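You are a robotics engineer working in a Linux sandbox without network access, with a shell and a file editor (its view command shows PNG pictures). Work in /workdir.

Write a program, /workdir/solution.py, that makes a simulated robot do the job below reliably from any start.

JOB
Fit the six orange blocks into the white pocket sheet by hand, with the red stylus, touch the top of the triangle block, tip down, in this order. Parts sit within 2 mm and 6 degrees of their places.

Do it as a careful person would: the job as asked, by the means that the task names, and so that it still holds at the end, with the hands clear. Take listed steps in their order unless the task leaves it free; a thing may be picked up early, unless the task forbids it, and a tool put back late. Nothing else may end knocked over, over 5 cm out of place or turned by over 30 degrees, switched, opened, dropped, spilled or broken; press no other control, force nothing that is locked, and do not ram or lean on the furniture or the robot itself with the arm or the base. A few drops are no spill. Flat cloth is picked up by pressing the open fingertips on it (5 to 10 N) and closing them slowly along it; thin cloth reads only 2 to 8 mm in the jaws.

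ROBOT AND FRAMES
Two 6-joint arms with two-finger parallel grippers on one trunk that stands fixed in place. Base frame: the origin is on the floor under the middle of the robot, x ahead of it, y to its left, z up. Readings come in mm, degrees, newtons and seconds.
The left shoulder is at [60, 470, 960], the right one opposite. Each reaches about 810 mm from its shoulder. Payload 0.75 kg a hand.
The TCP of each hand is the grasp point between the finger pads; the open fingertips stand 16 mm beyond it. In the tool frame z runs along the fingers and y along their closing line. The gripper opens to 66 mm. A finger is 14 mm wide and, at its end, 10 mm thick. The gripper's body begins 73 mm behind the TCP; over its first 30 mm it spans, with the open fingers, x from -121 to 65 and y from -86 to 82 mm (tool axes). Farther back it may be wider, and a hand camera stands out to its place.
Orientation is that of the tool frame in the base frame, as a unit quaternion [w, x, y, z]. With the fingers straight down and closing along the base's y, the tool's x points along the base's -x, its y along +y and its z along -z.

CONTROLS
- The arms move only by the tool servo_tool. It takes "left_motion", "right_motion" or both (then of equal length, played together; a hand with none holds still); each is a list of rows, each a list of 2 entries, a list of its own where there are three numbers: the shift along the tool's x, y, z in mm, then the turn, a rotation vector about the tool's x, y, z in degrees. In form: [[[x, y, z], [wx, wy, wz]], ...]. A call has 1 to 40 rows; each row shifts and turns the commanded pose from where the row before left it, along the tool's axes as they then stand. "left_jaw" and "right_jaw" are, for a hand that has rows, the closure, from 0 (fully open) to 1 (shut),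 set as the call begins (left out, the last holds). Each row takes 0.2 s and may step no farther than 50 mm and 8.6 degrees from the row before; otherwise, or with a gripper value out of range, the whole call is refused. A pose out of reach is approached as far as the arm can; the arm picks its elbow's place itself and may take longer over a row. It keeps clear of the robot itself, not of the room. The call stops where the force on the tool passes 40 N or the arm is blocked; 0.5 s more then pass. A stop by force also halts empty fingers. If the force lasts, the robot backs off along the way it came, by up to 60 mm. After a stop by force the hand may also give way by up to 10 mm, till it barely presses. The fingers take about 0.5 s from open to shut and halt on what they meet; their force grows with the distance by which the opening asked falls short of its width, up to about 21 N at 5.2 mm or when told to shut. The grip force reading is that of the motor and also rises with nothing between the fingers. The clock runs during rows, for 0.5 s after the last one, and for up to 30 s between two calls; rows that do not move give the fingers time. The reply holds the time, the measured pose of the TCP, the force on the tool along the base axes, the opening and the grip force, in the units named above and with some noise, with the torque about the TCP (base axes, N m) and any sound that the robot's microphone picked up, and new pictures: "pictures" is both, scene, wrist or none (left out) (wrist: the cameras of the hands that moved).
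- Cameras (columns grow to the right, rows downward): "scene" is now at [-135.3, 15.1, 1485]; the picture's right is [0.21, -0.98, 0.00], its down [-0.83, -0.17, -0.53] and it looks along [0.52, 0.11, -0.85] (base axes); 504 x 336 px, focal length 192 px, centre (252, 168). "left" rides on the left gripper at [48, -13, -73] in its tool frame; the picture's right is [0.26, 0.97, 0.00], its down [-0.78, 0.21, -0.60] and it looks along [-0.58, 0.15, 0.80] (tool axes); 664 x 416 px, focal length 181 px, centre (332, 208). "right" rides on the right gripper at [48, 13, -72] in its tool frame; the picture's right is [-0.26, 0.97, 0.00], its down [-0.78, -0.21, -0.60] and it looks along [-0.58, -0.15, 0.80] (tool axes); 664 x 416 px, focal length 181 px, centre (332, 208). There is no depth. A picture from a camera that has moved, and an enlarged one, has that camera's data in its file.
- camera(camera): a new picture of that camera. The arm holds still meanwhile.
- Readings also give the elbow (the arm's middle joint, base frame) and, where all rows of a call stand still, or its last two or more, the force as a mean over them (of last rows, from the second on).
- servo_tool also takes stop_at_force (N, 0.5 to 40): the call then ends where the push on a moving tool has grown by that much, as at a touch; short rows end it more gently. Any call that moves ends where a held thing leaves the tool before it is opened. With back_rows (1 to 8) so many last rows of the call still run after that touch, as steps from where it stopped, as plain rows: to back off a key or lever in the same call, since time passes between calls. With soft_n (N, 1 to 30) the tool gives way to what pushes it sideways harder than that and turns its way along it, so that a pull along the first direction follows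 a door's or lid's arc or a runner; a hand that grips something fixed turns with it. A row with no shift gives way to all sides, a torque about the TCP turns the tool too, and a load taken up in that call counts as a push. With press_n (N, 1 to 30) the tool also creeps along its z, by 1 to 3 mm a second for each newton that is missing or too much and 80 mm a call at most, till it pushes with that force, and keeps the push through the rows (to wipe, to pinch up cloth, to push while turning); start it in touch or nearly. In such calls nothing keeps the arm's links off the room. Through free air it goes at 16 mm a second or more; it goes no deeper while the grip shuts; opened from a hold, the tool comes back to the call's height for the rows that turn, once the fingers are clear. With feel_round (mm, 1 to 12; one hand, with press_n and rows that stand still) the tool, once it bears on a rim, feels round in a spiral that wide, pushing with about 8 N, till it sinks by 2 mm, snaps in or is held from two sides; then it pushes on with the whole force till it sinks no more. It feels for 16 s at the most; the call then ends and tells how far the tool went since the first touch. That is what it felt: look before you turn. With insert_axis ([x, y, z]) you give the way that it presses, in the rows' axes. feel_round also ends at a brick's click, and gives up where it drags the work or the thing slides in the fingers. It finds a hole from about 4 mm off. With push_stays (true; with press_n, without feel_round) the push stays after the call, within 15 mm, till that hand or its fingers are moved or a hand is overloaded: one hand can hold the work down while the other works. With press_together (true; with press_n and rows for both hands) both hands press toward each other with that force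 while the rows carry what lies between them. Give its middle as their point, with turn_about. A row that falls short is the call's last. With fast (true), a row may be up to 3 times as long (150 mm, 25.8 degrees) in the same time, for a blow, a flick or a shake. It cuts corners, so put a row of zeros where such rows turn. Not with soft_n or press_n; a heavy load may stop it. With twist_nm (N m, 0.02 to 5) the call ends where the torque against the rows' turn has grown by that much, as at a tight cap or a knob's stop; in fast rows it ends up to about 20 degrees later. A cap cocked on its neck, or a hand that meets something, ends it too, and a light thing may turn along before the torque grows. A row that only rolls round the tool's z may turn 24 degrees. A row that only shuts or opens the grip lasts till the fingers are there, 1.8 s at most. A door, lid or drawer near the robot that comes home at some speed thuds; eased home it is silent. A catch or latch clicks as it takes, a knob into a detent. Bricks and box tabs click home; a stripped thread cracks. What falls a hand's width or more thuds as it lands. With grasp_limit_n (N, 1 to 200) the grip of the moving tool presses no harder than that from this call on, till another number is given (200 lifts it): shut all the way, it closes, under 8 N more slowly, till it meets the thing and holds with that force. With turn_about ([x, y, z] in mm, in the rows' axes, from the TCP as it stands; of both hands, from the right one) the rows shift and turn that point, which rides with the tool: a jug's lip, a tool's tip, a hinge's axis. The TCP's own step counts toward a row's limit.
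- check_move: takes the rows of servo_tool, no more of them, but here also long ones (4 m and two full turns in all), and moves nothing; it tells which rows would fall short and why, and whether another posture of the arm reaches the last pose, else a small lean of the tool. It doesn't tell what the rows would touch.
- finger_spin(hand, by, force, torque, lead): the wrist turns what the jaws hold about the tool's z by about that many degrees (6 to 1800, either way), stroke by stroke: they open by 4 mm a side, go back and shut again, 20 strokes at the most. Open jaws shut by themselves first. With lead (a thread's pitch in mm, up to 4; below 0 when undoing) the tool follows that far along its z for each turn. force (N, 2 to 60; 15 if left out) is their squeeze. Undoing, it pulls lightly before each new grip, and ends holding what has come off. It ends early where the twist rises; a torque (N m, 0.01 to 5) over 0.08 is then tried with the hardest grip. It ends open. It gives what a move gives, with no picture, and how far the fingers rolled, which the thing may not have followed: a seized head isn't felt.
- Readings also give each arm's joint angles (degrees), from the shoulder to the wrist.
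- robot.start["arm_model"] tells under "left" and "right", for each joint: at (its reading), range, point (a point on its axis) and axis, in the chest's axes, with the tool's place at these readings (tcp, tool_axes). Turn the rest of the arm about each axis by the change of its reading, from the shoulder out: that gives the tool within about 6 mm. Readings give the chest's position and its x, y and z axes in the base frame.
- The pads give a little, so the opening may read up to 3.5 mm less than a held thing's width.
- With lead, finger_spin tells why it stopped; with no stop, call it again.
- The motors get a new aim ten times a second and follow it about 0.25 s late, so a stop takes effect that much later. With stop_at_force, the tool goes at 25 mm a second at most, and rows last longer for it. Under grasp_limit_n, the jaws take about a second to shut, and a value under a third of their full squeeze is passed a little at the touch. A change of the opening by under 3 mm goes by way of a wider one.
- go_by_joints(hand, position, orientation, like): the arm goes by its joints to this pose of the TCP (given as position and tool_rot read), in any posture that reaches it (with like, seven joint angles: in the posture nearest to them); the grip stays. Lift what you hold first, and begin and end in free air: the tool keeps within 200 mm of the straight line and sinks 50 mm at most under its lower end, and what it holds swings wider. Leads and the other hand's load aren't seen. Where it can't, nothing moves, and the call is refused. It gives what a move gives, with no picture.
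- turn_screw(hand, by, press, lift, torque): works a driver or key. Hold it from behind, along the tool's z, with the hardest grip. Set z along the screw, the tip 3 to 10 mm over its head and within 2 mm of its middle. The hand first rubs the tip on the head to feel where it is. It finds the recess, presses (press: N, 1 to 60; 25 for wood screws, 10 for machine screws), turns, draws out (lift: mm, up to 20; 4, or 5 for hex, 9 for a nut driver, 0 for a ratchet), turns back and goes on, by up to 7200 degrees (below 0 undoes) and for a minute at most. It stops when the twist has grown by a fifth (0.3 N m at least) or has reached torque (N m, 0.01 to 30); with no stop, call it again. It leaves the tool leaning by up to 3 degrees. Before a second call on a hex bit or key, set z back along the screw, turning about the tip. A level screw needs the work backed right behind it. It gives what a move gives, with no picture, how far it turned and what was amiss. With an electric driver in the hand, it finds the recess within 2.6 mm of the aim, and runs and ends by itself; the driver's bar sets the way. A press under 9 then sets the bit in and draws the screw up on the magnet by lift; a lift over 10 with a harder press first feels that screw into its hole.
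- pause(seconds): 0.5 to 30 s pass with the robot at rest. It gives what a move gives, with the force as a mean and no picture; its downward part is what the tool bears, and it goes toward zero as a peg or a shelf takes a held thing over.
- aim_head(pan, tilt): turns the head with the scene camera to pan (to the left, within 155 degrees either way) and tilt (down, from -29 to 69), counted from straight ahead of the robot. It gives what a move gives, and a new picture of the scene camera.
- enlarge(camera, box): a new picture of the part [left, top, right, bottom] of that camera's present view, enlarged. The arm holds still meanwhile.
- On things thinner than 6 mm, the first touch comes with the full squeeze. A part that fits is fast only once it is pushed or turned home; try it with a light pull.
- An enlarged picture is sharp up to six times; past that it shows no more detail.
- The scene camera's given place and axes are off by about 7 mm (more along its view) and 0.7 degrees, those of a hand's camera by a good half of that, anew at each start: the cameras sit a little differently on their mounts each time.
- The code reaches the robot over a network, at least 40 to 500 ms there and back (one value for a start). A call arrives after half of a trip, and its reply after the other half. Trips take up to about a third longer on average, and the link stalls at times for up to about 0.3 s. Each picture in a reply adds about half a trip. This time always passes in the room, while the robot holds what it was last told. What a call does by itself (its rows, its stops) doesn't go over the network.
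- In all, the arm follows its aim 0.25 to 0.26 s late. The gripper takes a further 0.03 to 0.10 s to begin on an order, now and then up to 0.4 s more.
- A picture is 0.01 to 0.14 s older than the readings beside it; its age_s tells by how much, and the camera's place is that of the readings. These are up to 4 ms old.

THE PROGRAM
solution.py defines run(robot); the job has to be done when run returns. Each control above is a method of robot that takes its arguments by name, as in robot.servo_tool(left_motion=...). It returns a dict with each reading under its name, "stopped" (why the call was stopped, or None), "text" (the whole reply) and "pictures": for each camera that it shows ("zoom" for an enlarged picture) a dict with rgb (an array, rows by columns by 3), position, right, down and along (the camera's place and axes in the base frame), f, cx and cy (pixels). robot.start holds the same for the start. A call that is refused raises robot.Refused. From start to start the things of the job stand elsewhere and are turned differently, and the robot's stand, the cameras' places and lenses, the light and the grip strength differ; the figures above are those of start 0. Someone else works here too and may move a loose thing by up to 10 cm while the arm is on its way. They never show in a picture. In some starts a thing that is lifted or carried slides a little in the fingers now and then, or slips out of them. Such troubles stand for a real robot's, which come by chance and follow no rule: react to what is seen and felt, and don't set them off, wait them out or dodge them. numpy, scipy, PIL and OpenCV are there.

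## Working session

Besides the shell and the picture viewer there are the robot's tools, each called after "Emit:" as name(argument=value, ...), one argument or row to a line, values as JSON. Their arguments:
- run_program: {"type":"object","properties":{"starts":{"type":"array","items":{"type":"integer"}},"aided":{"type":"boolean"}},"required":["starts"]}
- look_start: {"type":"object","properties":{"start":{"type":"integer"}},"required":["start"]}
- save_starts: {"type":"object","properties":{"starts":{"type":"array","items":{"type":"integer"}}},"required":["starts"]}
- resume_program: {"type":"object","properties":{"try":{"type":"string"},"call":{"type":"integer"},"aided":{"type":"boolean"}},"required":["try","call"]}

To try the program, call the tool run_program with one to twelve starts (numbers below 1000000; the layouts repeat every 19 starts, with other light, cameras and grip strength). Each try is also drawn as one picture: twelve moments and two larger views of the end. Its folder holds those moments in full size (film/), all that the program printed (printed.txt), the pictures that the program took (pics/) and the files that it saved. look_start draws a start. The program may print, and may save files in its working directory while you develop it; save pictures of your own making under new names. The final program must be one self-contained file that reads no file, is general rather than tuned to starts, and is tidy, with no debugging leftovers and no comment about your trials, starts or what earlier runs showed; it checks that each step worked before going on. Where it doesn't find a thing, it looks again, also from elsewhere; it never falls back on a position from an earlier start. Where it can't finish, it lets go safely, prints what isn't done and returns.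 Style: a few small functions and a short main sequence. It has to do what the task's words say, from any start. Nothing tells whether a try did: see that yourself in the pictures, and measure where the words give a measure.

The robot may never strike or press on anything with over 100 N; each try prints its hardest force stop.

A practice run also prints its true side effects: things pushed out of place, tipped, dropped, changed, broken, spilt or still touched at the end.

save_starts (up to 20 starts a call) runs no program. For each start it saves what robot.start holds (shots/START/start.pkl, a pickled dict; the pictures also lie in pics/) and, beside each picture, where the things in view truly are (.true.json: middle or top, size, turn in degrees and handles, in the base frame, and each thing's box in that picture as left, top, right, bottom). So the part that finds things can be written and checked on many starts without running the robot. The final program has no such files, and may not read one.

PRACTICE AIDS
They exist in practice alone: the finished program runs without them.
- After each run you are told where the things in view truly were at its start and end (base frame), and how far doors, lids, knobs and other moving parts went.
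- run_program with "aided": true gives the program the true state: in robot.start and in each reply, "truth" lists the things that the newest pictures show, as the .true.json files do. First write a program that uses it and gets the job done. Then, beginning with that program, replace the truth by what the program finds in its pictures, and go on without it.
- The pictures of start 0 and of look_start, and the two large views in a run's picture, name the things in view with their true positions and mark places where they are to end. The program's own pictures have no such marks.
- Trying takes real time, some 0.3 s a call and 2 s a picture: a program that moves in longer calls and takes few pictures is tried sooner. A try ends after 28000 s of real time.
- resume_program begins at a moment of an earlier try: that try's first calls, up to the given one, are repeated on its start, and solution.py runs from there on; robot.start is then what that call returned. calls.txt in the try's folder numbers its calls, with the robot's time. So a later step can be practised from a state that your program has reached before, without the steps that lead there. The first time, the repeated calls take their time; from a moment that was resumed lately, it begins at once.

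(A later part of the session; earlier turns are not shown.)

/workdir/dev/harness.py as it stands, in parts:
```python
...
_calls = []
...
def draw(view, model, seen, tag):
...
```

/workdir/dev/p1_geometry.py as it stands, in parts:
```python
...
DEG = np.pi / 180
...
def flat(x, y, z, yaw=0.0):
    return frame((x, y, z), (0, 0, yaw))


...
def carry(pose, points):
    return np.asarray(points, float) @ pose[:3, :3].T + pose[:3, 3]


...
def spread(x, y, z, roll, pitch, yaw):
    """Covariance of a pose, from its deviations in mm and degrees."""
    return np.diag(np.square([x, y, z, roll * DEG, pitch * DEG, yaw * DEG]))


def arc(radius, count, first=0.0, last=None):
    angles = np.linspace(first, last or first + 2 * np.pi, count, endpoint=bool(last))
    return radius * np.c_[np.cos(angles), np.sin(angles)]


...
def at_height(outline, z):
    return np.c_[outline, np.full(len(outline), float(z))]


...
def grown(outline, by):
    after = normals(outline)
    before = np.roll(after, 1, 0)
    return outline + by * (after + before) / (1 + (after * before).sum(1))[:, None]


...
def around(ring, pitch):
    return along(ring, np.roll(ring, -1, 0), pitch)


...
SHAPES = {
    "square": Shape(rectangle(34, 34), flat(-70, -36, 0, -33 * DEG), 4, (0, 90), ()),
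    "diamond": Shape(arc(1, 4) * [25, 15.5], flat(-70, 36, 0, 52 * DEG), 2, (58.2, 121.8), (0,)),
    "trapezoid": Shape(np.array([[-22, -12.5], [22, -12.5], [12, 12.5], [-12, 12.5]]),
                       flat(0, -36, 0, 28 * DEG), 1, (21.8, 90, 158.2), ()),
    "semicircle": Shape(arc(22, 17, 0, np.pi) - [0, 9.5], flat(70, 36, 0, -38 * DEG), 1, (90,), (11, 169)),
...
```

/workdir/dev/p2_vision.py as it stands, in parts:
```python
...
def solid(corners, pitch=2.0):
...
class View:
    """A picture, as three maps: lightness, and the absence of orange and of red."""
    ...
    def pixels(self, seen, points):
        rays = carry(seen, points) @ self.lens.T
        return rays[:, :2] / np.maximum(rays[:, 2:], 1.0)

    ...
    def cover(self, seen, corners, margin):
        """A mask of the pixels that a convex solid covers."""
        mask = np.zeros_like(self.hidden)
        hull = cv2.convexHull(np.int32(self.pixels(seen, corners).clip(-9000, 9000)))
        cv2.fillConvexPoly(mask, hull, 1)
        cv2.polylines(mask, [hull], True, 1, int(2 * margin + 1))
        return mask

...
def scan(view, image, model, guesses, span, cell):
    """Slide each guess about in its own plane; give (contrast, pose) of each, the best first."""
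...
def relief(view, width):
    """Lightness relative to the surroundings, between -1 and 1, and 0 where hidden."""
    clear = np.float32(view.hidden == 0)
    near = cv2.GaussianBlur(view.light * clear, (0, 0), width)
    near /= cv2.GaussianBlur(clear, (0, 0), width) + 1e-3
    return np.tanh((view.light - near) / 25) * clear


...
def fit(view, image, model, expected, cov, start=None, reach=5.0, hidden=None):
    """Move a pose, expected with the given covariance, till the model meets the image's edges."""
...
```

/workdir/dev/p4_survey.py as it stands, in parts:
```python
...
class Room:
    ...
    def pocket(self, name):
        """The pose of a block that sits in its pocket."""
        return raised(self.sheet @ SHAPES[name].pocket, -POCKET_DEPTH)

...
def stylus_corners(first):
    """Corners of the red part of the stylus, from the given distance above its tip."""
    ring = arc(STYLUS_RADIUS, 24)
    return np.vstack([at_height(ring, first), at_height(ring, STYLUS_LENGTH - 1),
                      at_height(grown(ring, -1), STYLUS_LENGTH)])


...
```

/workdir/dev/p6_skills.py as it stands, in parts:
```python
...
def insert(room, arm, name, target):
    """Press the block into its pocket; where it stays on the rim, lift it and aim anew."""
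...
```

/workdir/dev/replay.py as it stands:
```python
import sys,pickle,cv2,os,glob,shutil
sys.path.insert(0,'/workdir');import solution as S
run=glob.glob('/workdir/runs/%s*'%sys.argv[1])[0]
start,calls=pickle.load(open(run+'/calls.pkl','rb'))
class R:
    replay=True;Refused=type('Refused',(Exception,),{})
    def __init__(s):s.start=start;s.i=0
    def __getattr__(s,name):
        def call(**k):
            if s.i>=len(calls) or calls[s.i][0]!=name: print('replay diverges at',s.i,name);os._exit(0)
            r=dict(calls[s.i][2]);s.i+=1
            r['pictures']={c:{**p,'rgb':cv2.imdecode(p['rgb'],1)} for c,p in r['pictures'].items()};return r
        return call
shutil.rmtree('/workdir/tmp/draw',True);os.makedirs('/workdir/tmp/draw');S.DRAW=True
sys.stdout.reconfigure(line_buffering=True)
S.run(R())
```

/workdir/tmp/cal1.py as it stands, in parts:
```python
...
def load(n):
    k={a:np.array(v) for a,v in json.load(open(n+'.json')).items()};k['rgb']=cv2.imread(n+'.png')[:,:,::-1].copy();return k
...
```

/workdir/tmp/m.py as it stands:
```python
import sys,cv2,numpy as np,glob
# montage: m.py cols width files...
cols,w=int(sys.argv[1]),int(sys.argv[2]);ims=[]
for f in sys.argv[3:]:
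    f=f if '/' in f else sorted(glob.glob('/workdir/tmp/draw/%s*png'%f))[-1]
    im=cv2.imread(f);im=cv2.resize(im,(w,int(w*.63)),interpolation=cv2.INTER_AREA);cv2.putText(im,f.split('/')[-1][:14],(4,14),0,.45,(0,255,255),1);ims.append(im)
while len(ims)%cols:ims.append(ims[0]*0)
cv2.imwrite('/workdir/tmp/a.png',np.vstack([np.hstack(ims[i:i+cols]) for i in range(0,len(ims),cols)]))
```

```bash
cd /workdir && python3 dev/replay.py 015_start0 > tmp/r0.txt; cp -r tmp/draw tmp/draw0; cat > tmp/s2.py <<'E'
import sys,pickle,cv2,glob,numpy as np
sys.path.insert(0,'/workdir');import solution as S;from solution import *
D={k:pickle.load(open('/workdir/runs/015_start%d/calls.pkl'%k,'rb')) for k in (0,4)}
def getview(k,n):
    p=dict(list(D[k][1][n-1][2]['pictures'].values())[0]);p['rgb']=cv2.imdecode(p['rgb'],1);v=View(p)
    f=sorted(glob.glob('/workdir/tmp/draw%d/%03d_*.pkl'%(k,n)))[-1];_,seen,v.pose,v.hidden=pickle.load(open(f,'rb'));return v,seen
def corners(r,cone=17,end=6.5,rend=3):
    return np.vstack([at_height(arc(a,24),z) for a,z in ((rend,end),(r,cone),(r,98.5),(r-1.5,100))])
if __name__=='__main__':
  for r in (6.5,6.3,6.1):
    print('r',r)
    for k,ns in ((0,(277,280,284,292,298)),(4,(330,333,337,344,347))):
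        ref=None
        for n in ns:
            v,seen=getview(k,n)
            for _ in range(3):
                f=fit(v,v.red,solid(corners(r)),seen,spread(9,9,9,9,9,.01),reach=12);seen=f.seen
            if ref is None:ref=seen
            print(k,n,'%.2f %d'%(f.share,f.count),'eye',inv(seen)[:3,3],'tip',(inv(ref)@seen)[:3,3],'top',carry(inv(ref)@seen,[[0,0,72]])[0])
E
python3 tmp/s2.py
```

```text
r 6.5
0 277 0.84 65 eye [-72.94  52.23 103.82] tip [-0.  0. -0.] top [-0.  0. 72.]
0 280 0.76 52 eye [-71.58  51.72 105.74] tip [ 0.77 -0.37  0.  ] top [-0.48  0.53 71.98]
0 284 0.77 47 eye [-68.67  49.71 110.67] tip [ 2.82 -2.06  0.15] top [-1.62  1.46 71.93]
0 292 0.81 64 eye [-72.09  53.37 102.42] tip [-1.3   1.29 -0.13] top [-0.34  0.49 71.86]
0 298 0.86 67 eye [-72.42  54.08 101.85] tip [-1.47  1.21 -0.24] top [ 0.07  0.28 71.73]
4 330 0.70 53 eye [-83.46  -9.67  99.5 ] tip [0. 0. 0.] top [ 0.  0. 72.]
4 333 0.78 52 eye [-82.46 -10.13 100.56] tip [ 0.25  0.27 -0.04] top [-0.6  -0.   71.95]
4 337 0.88 56 eye [-80.07 -10.02 105.47] tip [3.98 0.35 0.05] top [-1.14 -0.01 71.86]
4 344 0.73 55 eye [-83.2  -10.34  99.19] tip [-0.74 -0.4  -0.2 ] top [-0.32 -0.14 71.8 ]
4 347 0.65 51 eye [-90.52 -12.51  91.1 ] tip [-1.85 -0.9  -0.06] top [ 4.97  1.14 71.59]
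r 6.3
0 277 0.91 69 eye [-68.84  49.18 108.08] tip [0. 0. 0.] top [ 0. -0. 72.]
0 280 0.87 59 eye [-67.33  48.43 109.36] tip [ 0.11 -0.04  0.08] top [-0.77  0.75 72.07]
0 284 0.80 47 eye [-65.97  47.78 111.22] tip [ 0.92 -0.67  0.13] top [-1.27  1.11 72.07]
0 292 0.88 68 eye [-68.22  50.54 106.6 ] tip [-1.24  1.3  -0.13] top [-0.23  0.33 71.85]
0 298 0.87 66 eye [-67.35  50.28 107.5 ] tip [-1.24  1.08 -0.26] top [-0.63  0.71 71.74]
4 330 0.91 70 eye [-78.44  -9.11 103.96] tip [0. 0. 0.] top [ 0.  0. 72.]
4 333 0.90 64 eye [-78.47  -9.87 103.64] tip [-0.31 -0.06 -0.01] top [-0.03  0.13 71.99]
4 337 0.94 59 eye [-78.66  -9.94 103.63] tip [-0.08 -0.19  0.  ] top [ 0.17  0.17 72.  ]
4 344 0.91 71 eye [-78.6   -9.81 103.26] tip [-0.81 -0.42 -0.14] top [-0.08 -0.09 71.86]
4 347 0.87 68 eye [-79.55 -10.34 102.21] tip [-1.14 -0.49 -0.12] top [ 0.5   0.11 71.86]
r 6.1
0 277 0.89 66 eye [-64.22  45.79 111.98] tip [0. 0. 0.] top [ 0.  0. 72.]
0 280 0.88 58 eye [-62.65  44.98 113.05] tip [0.02 0.02 0.14] top [-0.82  0.78 72.13]
0 284 0.81 46 eye [-62.8   45.46 112.46] tip [-0.43  0.3   0.09] top [-0.78  0.72 72.09]
0 292 0.91 68 eye [-63.    46.64 111.25] tip [-1.12  1.23 -0.06] top [-0.66  0.61 71.93]
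0 298 0.88 65 eye [-62.13  46.42 111.9 ] tip [-1.19  1.09 -0.13] top [-1.07  0.95 71.87]
4 330 0.91 67 eye [-72.73  -8.44 108.16] tip [ 0.  0. -0.] top [ 0. -0. 72.]
4 333 0.94 63 eye [-73.69  -9.3  106.99] tip [-0.65 -0.21 -0.02] top [ 0.47  0.17 71.97]
4 337 0.89 55 eye [-74.23  -9.26 106.44] tip [-0.88 -0.24  0.02] top [ 0.75  0.17 72.  ]
4 344 0.91 68 eye [-72.99  -9.1  107.52] tip [-0.77 -0.42 -0.14] top [-0.03 -0.09 71.86]
4 347 0.92 69 eye [-73.46  -9.48 107.01] tip [-1.02 -0.44 -0.15] top [ 0.22  0.03 71.84]
```

```bash
cd /workdir && cat > tmp/s3.py <<'E'
import sys;sys.path.insert(0,'/workdir/tmp')
from s2 import *
S.DRAW=True
def base(h,r=24):return np.vstack([at_height(arc(r,48),0),at_height(arc(r,48),h-.7),at_height(arc(r-.7,48),h)])
tube=np.vstack([at_height(arc(12,16),8),at_height(arc(12,16),45)])
for k,n in ((0,269),(0,272),(4,323),(4,325),(4,318),(0,264)):
    v,seen=getview(k,n);seen=seen@flat(0,0,-8)
    hid=v.hidden|v.cover(seen,tube,8)|v.cover(seen,S.stylus_corners(30)+[0,0,8],8)
    for h in (6,8,10):
        f=fit(v,v.light,solid(base(h)),seen,spread(5,5,5,.3,.3,.01),reach=14,hidden=hid)
        print(k,n,h,'%.2f %d'%(f.share,f.count),(inv(seen)@f.seen)[:3,3])
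        if h==8: v.hidden=hid;S._calls[:]=[0]*n;S.draw(v,solid(base(h)),f.seen,'base')
E
python3 tmp/s3.py; python3 tmp/m.py 3 620 269_b 272_b 323_b 325_b 318_b 264_b
```

```text
0 269 6 0.39 20 [-2.19  2.6   4.46]
0 269 8 0.43 22 [-2.07  2.47  2.29]
0 269 10 0.40 21 [-1.68  2.01 -0.68]
0 272 6 0.38 11 [-3.1   3.44  5.5 ]
0 272 8 0.31 9 [-2.12  2.12  0.57]
0 272 10 0.38 11 [-3.29  3.56  1.73]
4 323 6 0.46 18 [-1.09 -0.8  -0.95]
4 323 8 0.51 20 [-3.36 -0.64  1.01]
4 323 10 0.42 17 [-6.81 -0.11  6.23]
4 325 6 0.53 16 [-7.16  0.35  8.74]
4 325 8 0.53 16 [-7.41  0.39  7.13]
4 325 10 0.53 16 [-7.63  0.42  5.45]
4 318 6 0.68 51 [-0.3   1.13  1.49]
4 318 8 0.69 53 [ 2.44  0.74 -2.16]
4 318 10 0.60 48 [ 0.94  1.45 -0.14]
0 264 6 0.67 16 [0.55 0.89 1.25]
0 264 8 0.67 16 [-0.3   0.88  0.23]
0 264 10 0.67 16 [-1.17  0.87 -0.78]
```

View /workdir/tmp/a.png

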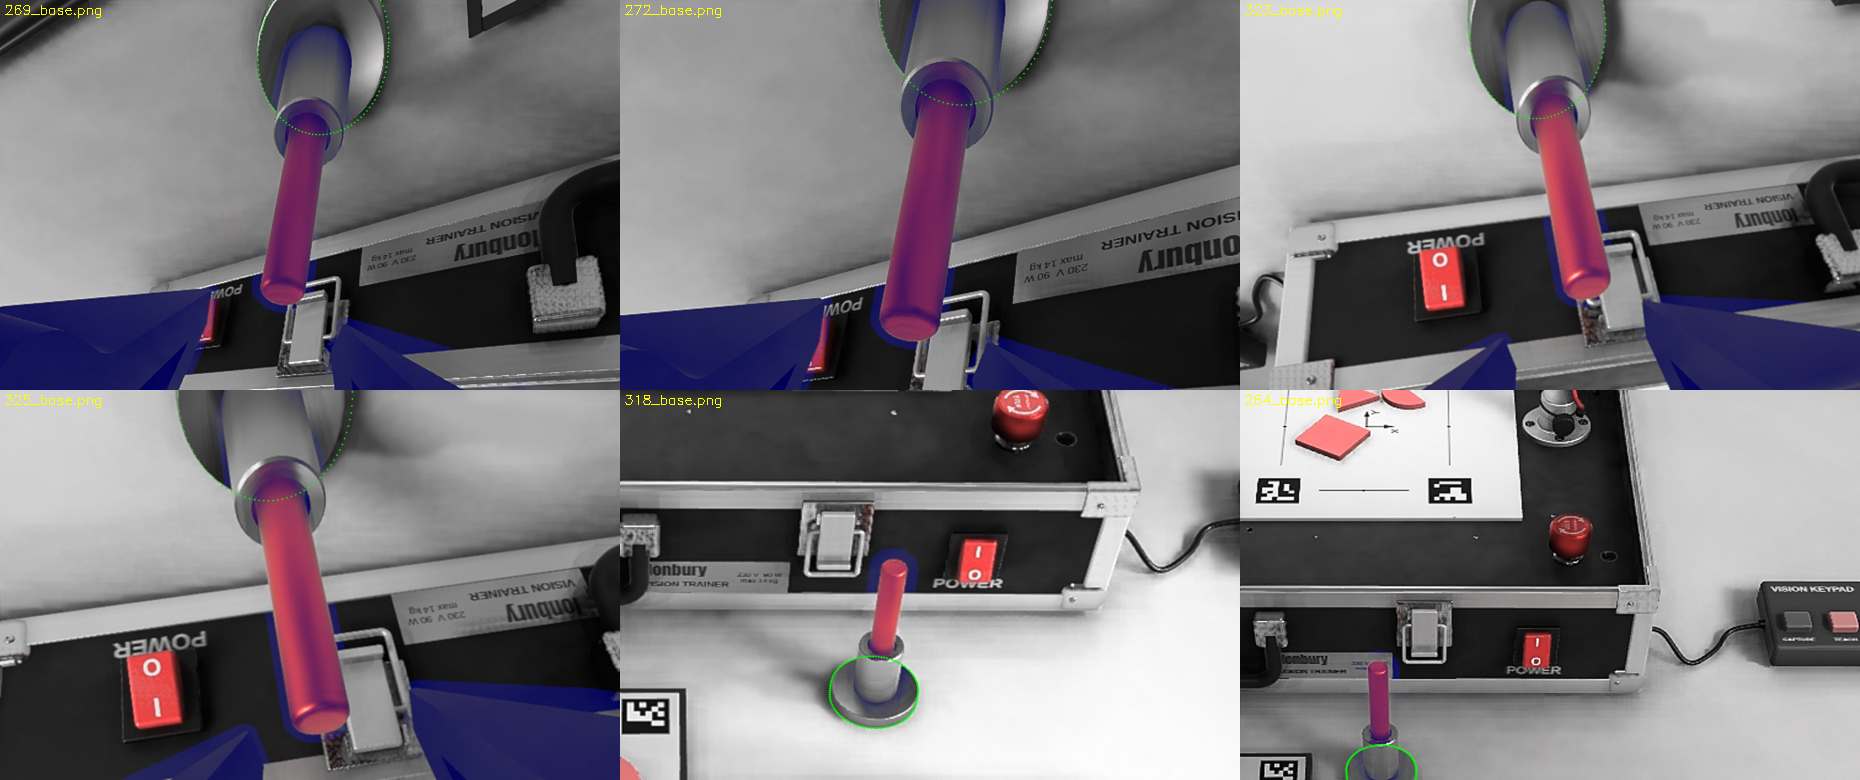

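```bash
cd /workdir && cat > tmp/s4.py <<'E'
import sys;sys.path.insert(0,'/workdir/tmp')
from s2 import *
S.DRAW=True
def nearest_edges(image, pixels, across, reach):
    offsets = np.arange(-reach - 2, reach + 2.01, 0.5)
    lines = pixels[:, None] + offsets[:, None] * across[:, None]
    values = map_coordinates(image, [lines[..., 1], lines[..., 0]], order=1, mode="nearest")
    rise = abs(2 * gaussian_filter1d(values, 1.8, axis=1, order=1, mode="nearest"))*2
    peak = rise[:, 4:-4].argmax(1) + 4
    before, top, after = (rise[np.arange(len(peak)), peak + k] for k in (-1, 0, 1))
    offset = offsets[peak] + 0.25 * (before - after) / np.minimum(before - 2 * top + after, -1e-6)
    return offset, np.where((top >= before) & (top >= after), top, 0)
S.nearest_edges=nearest_edges
def drum(r,a,b):return np.vstack([at_height(arc(r,32),a),at_height(arc(r,32),b)])
def mk(h,rt,rb):
  def model(seen):
    p,w=solid(drum(23.8,0.3,h))(seen);eye=inv(seen)[:3,3]
    way=(eye-p)[:,:2];way/=norm(way,axis=1)[:,None]
    behind=(abs(np.cross(p[:,:2],way))<rt+1.5)&((p[:,:2]*way).sum(1)<0)
    sp,sw=solid(drum(rt,h,45))(seen);k=abs(sw[:,2])>.9
    parts=[(p[~behind],w[~behind]),(sp[k],sw[k]),around(at_height(arc(rt,32),44.7),2),around(at_height(arc(rb,24),45),2)]
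    return tuple(np.vstack(x) for x in zip(*parts))
  return model
import warnings;warnings.simplefilter('ignore')
items=[]
for k,n in ((0,269),(0,272),(4,323),(4,325),(4,318),(0,264)):
    v,seen=getview(k,n);v.hidden=v.hidden|v.cover(seen,S.stylus_corners(37),4);items.append((n,v,seen@flat(0,0,-8)))
def best(v,m,seen):return max((fit(v,v.light,m,seen@flat(x,y,0),spread(5,5,3,.5,.5,.01),reach=8) for x in (-4,0,4) for y in (-4,0,4)),key=lambda f:f.share)
for h,rt,rb in ((7.5,12,7.5),(7.5,12,8),(7.5,12,8.5),(7.5,11.7,8),(7.5,12.3,8),(5.5,12,8),(6.5,12,8)):
    print(h,rt,rb,[round(best(v,mk(h,rt,rb),s).share,2).item() for n,v,s in items])
for n,v,s in items:
    m=mk(7.5,12,8);f=best(v,m,s);print(n,(inv(s)@f.seen)[:3,3]);S._calls[:]=[0]*n;S.draw(v,m,f.seen,'base')
E
python3 tmp/s4.py; python3 tmp/m.py 3 620 269_b 272_b 323_b 325_b 318_b 264_b
```

```text
7.5 12 7.5 [0.69, 0.71, 0.84, 0.91, 0.77, 0.85]
7.5 12 8 [0.68, 0.54, 0.7, 0.78, 0.77, 0.85]
7.5 12 8.5 [0.63, 0.51, 0.7, 0.77, 0.77, 0.85]
7.5 11.7 8 [0.55, 0.54, 0.6, 0.68, 0.78, 0.86]
7.5 12.3 8 [0.76, 0.79, 0.74, 0.78, 0.77, 0.86]
5.5 12 8 [0.65, 0.59, 0.67, 0.65, 0.73, 0.86]
6.5 12 8 [0.66, 0.64, 0.68, 0.69, 0.75, 0.9]
269 [-2.57  1.84  0.97]
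272 [-3.47  2.37  1.22]
323 [-3.8  -0.71  2.39]
325 [-4.39 -0.49  1.63]
318 [0.17 0.88 0.15]
264 [ 0.62  0.79 -0.59]
```

View /workdir/tmp/a.png

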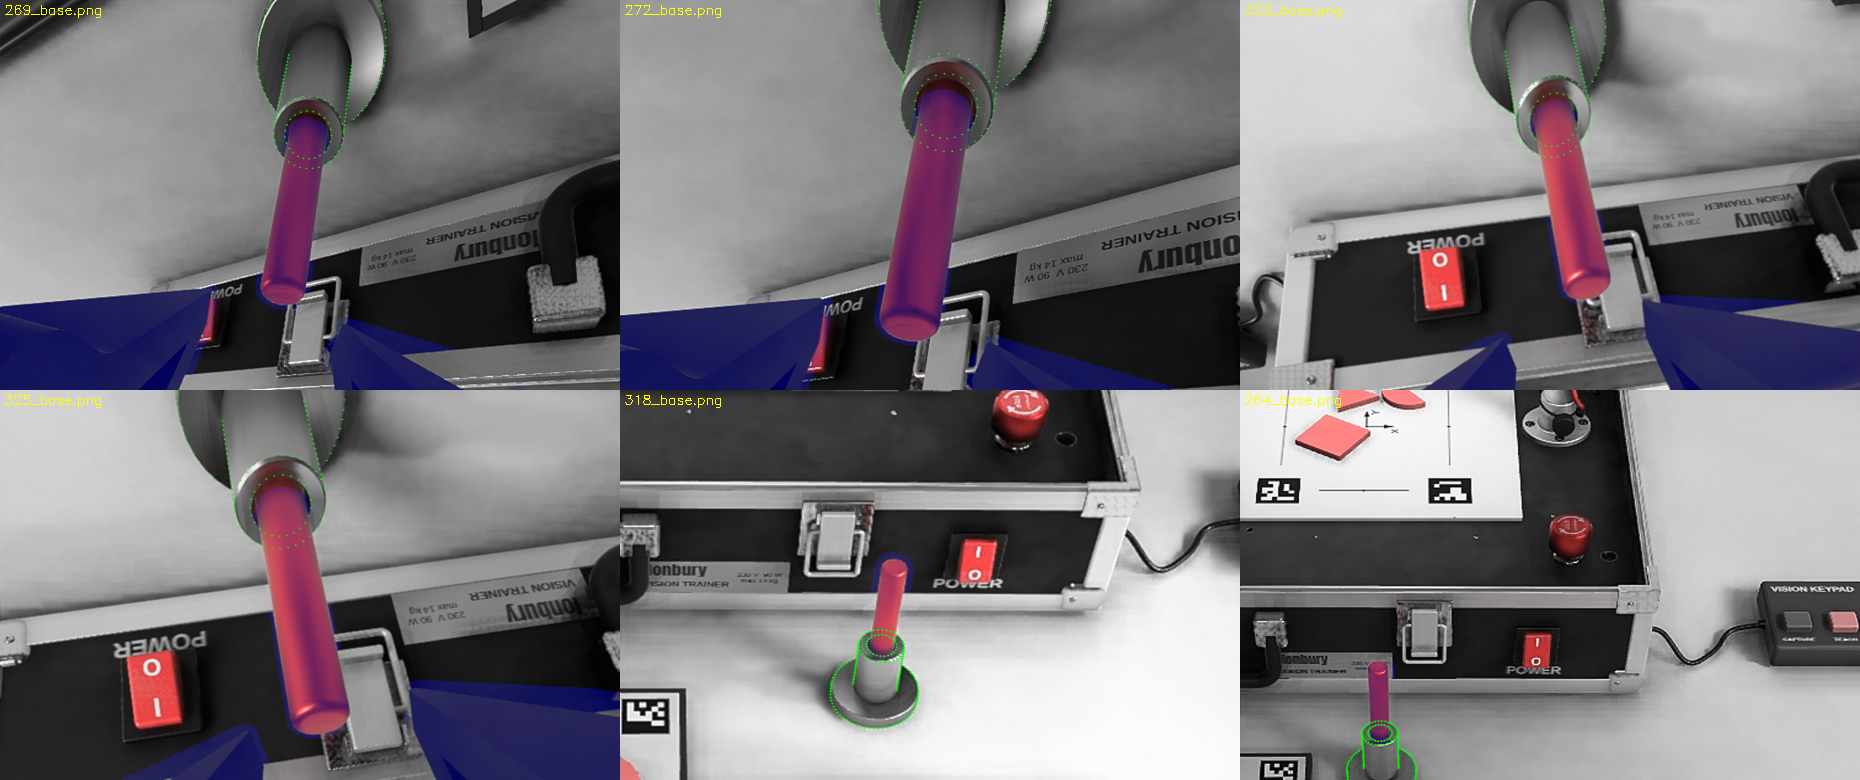

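```bash
cd /workdir && cat > tmp/s5.py <<'E'
import sys;sys.path.insert(0,'/workdir/tmp')
from s2 import *
S.DRAW=True
for k,n,guess in ((0,261,flat(449.5,182.6,767.75,-89.7*DEG)),(4,312,flat(353.8,104.6,768.3,-89.9*DEG))):
    p=dict(list(D[k][1][n-1][2]['pictures'].values())[0]);p['rgb']=cv2.imdecode(p['rgb'],1);v=View(p)
    seen=inv(v.pose)@guess
    st=scan(v,relief(v,12),sheet_sketch,[seen@flat(0,0,0,y*DEG) for y in range(-4,5,2)],30,1.5)[0][1]
    r=fit(v,v.light,sheet_model,st,spread(30,30,30,3,3,5),reach=6);print(k,r.share)
    for sunk,g in ((6,0),(5,0),(5,.3),(6,.4),(5,.5)):
        print('sunk',sunk,'grown',g)
        for name,sh in SHAPES.items():
            o=grown(sh.outline,g);c=np.vstack([at_height(o,sunk),at_height(o,17.4+g),at_height(grown(o,-.6),18+g)])
            e=r.seen@sh.pocket@flat(0,0,-6)
            f=fit(v,v.orange,solid(c),e,spread(0.6,0.6,2,4,4,2),reach=5)
            top=at_height(sh.outline,18);off=carry(inv(e)@f.seen,top)-top
            print('   %.2f z %.1f..%.1f xy %.1f'%(f.share,off[:,2].min(),off[:,2].max(),norm(off[:,:2],axis=1).max()),end='')
        print()
    cv2.imwrite('/workdir/tmp/p%d.png'%k,cv2.resize(p['rgb'][...,::-1],None,fx=1.9,fy=1.9,interpolation=cv2.INTER_CUBIC))
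cv2.imwrite('/workdir/tmp/a.png',np.hstack([cv2.imread('/workdir/tmp/p%d.png'%k) for k in (0,4)]))
E
python3 tmp/s5.py
```

```text
0 0.9931153184165232
sunk 6 grown 0
   0.94 z -0.6..1.3 xy 1.0   0.94 z -0.8..-0.7 xy 0.2   1.00 z -1.4..-0.2 xy 1.0   0.91 z -0.8..-0.1 xy 0.9   0.92 z -0.9..-0.5 xy 0.4   1.00 z -1.2..-0.5 xy 0.7
sunk 5 grown 0
   0.95 z -0.2..0.6 xy 0.4   0.99 z -1.8..-0.0 xy 1.0   1.00 z -1.7..0.2 xy 1.2   0.88 z -0.9..0.0 xy 0.9   0.92 z -1.7..-0.0 xy 1.0   0.99 z -1.4..-0.3 xy 0.8
sunk 5 grown 0.3
   0.88 z -1.1..0.1 xy 0.8   0.93 z -3.5..0.4 xy 2.2   0.76 z -3.6..0.7 xy 2.5   0.65 z -1.8..0.4 xy 1.4   0.74 z -3.5..0.0 xy 1.7   0.72 z -3.1..-0.2 xy 1.8
sunk 6 grown 0.4
   0.82 z -1.2..-0.3 xy 0.5   0.92 z -3.0..-0.3 xy 1.5   0.79 z -3.3..-0.1 xy 2.2   0.71 z -2.3..-0.3 xy 1.4   0.70 z -3.1..-0.6 xy 1.2   0.77 z -3.2..-0.9 xy 1.4
sunk 5 grown 0.5
   0.70 z -2.4..0.4 xy 1.6   0.92 z -4.6..0.6 xy 2.8   0.56 z -1.7..0.3 xy 1.6   0.55 z -1.6..0.5 xy 1.6   0.60 z -3.6..-0.1 xy 1.9   0.65 z -2.6..0.4 xy 1.9
4 0.9163763066202091
sunk 6 grown 0
   0.91 z -0.9..0.5 xy 0.8   0.94 z -0.8..-0.4 xy 0.7   0.89 z -0.8..0.3 xy 0.6   0.95 z -1.3..-0.8 xy 0.5   0.79 z -0.2..1.2 xy 0.8   1.00 z -1.4..-1.0 xy 0.3
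sunk 5 grown 0
   0.91 z -0.5..0.1 xy 0.2   0.97 z -1.6..0.0 xy 1.0   0.96 z -0.1..0.3 xy 0.4   0.95 z -1.5..-0.6 xy 0.6   0.82 z -0.2..0.2 xy 0.5   0.94 z -1.9..-0.3 xy 0.7
sunk 5 grown 0.3
   0.71 z -2.3..-0.1 xy 1.3   0.96 z -3.6..0.7 xy 2.0   0.76 z -1.7..0.1 xy 1.1   0.62 z -1.6..0.3 xy 0.7   0.86 z -2.3..0.0 xy 1.1   0.67 z -3.4..0.3 xy 2.1
sunk 6 grown 0.4
   0.70 z -1.8..-0.8 xy 0.8   0.93 z -3.4..-0.0 xy 1.7   0.77 z -1.0..-0.3 xy 0.4   0.68 z -2.9..-0.9 xy 1.4   0.87 z -1.7..-0.6 xy 0.5   0.73 z -3.8..-0.5 xy 2.0
sunk 5 grown 0.5
   0.63 z -4.1..0.3 xy 2.1   0.85 z -4.4..1.2 xy 2.4   0.73 z -2.6..0.3 xy 1.9   0.52 z 0.3..1.3 xy 0.8   0.71 z -3.2..0.1 xy 1.5   0.63 z -0.1..1.2 xy 1.5
```

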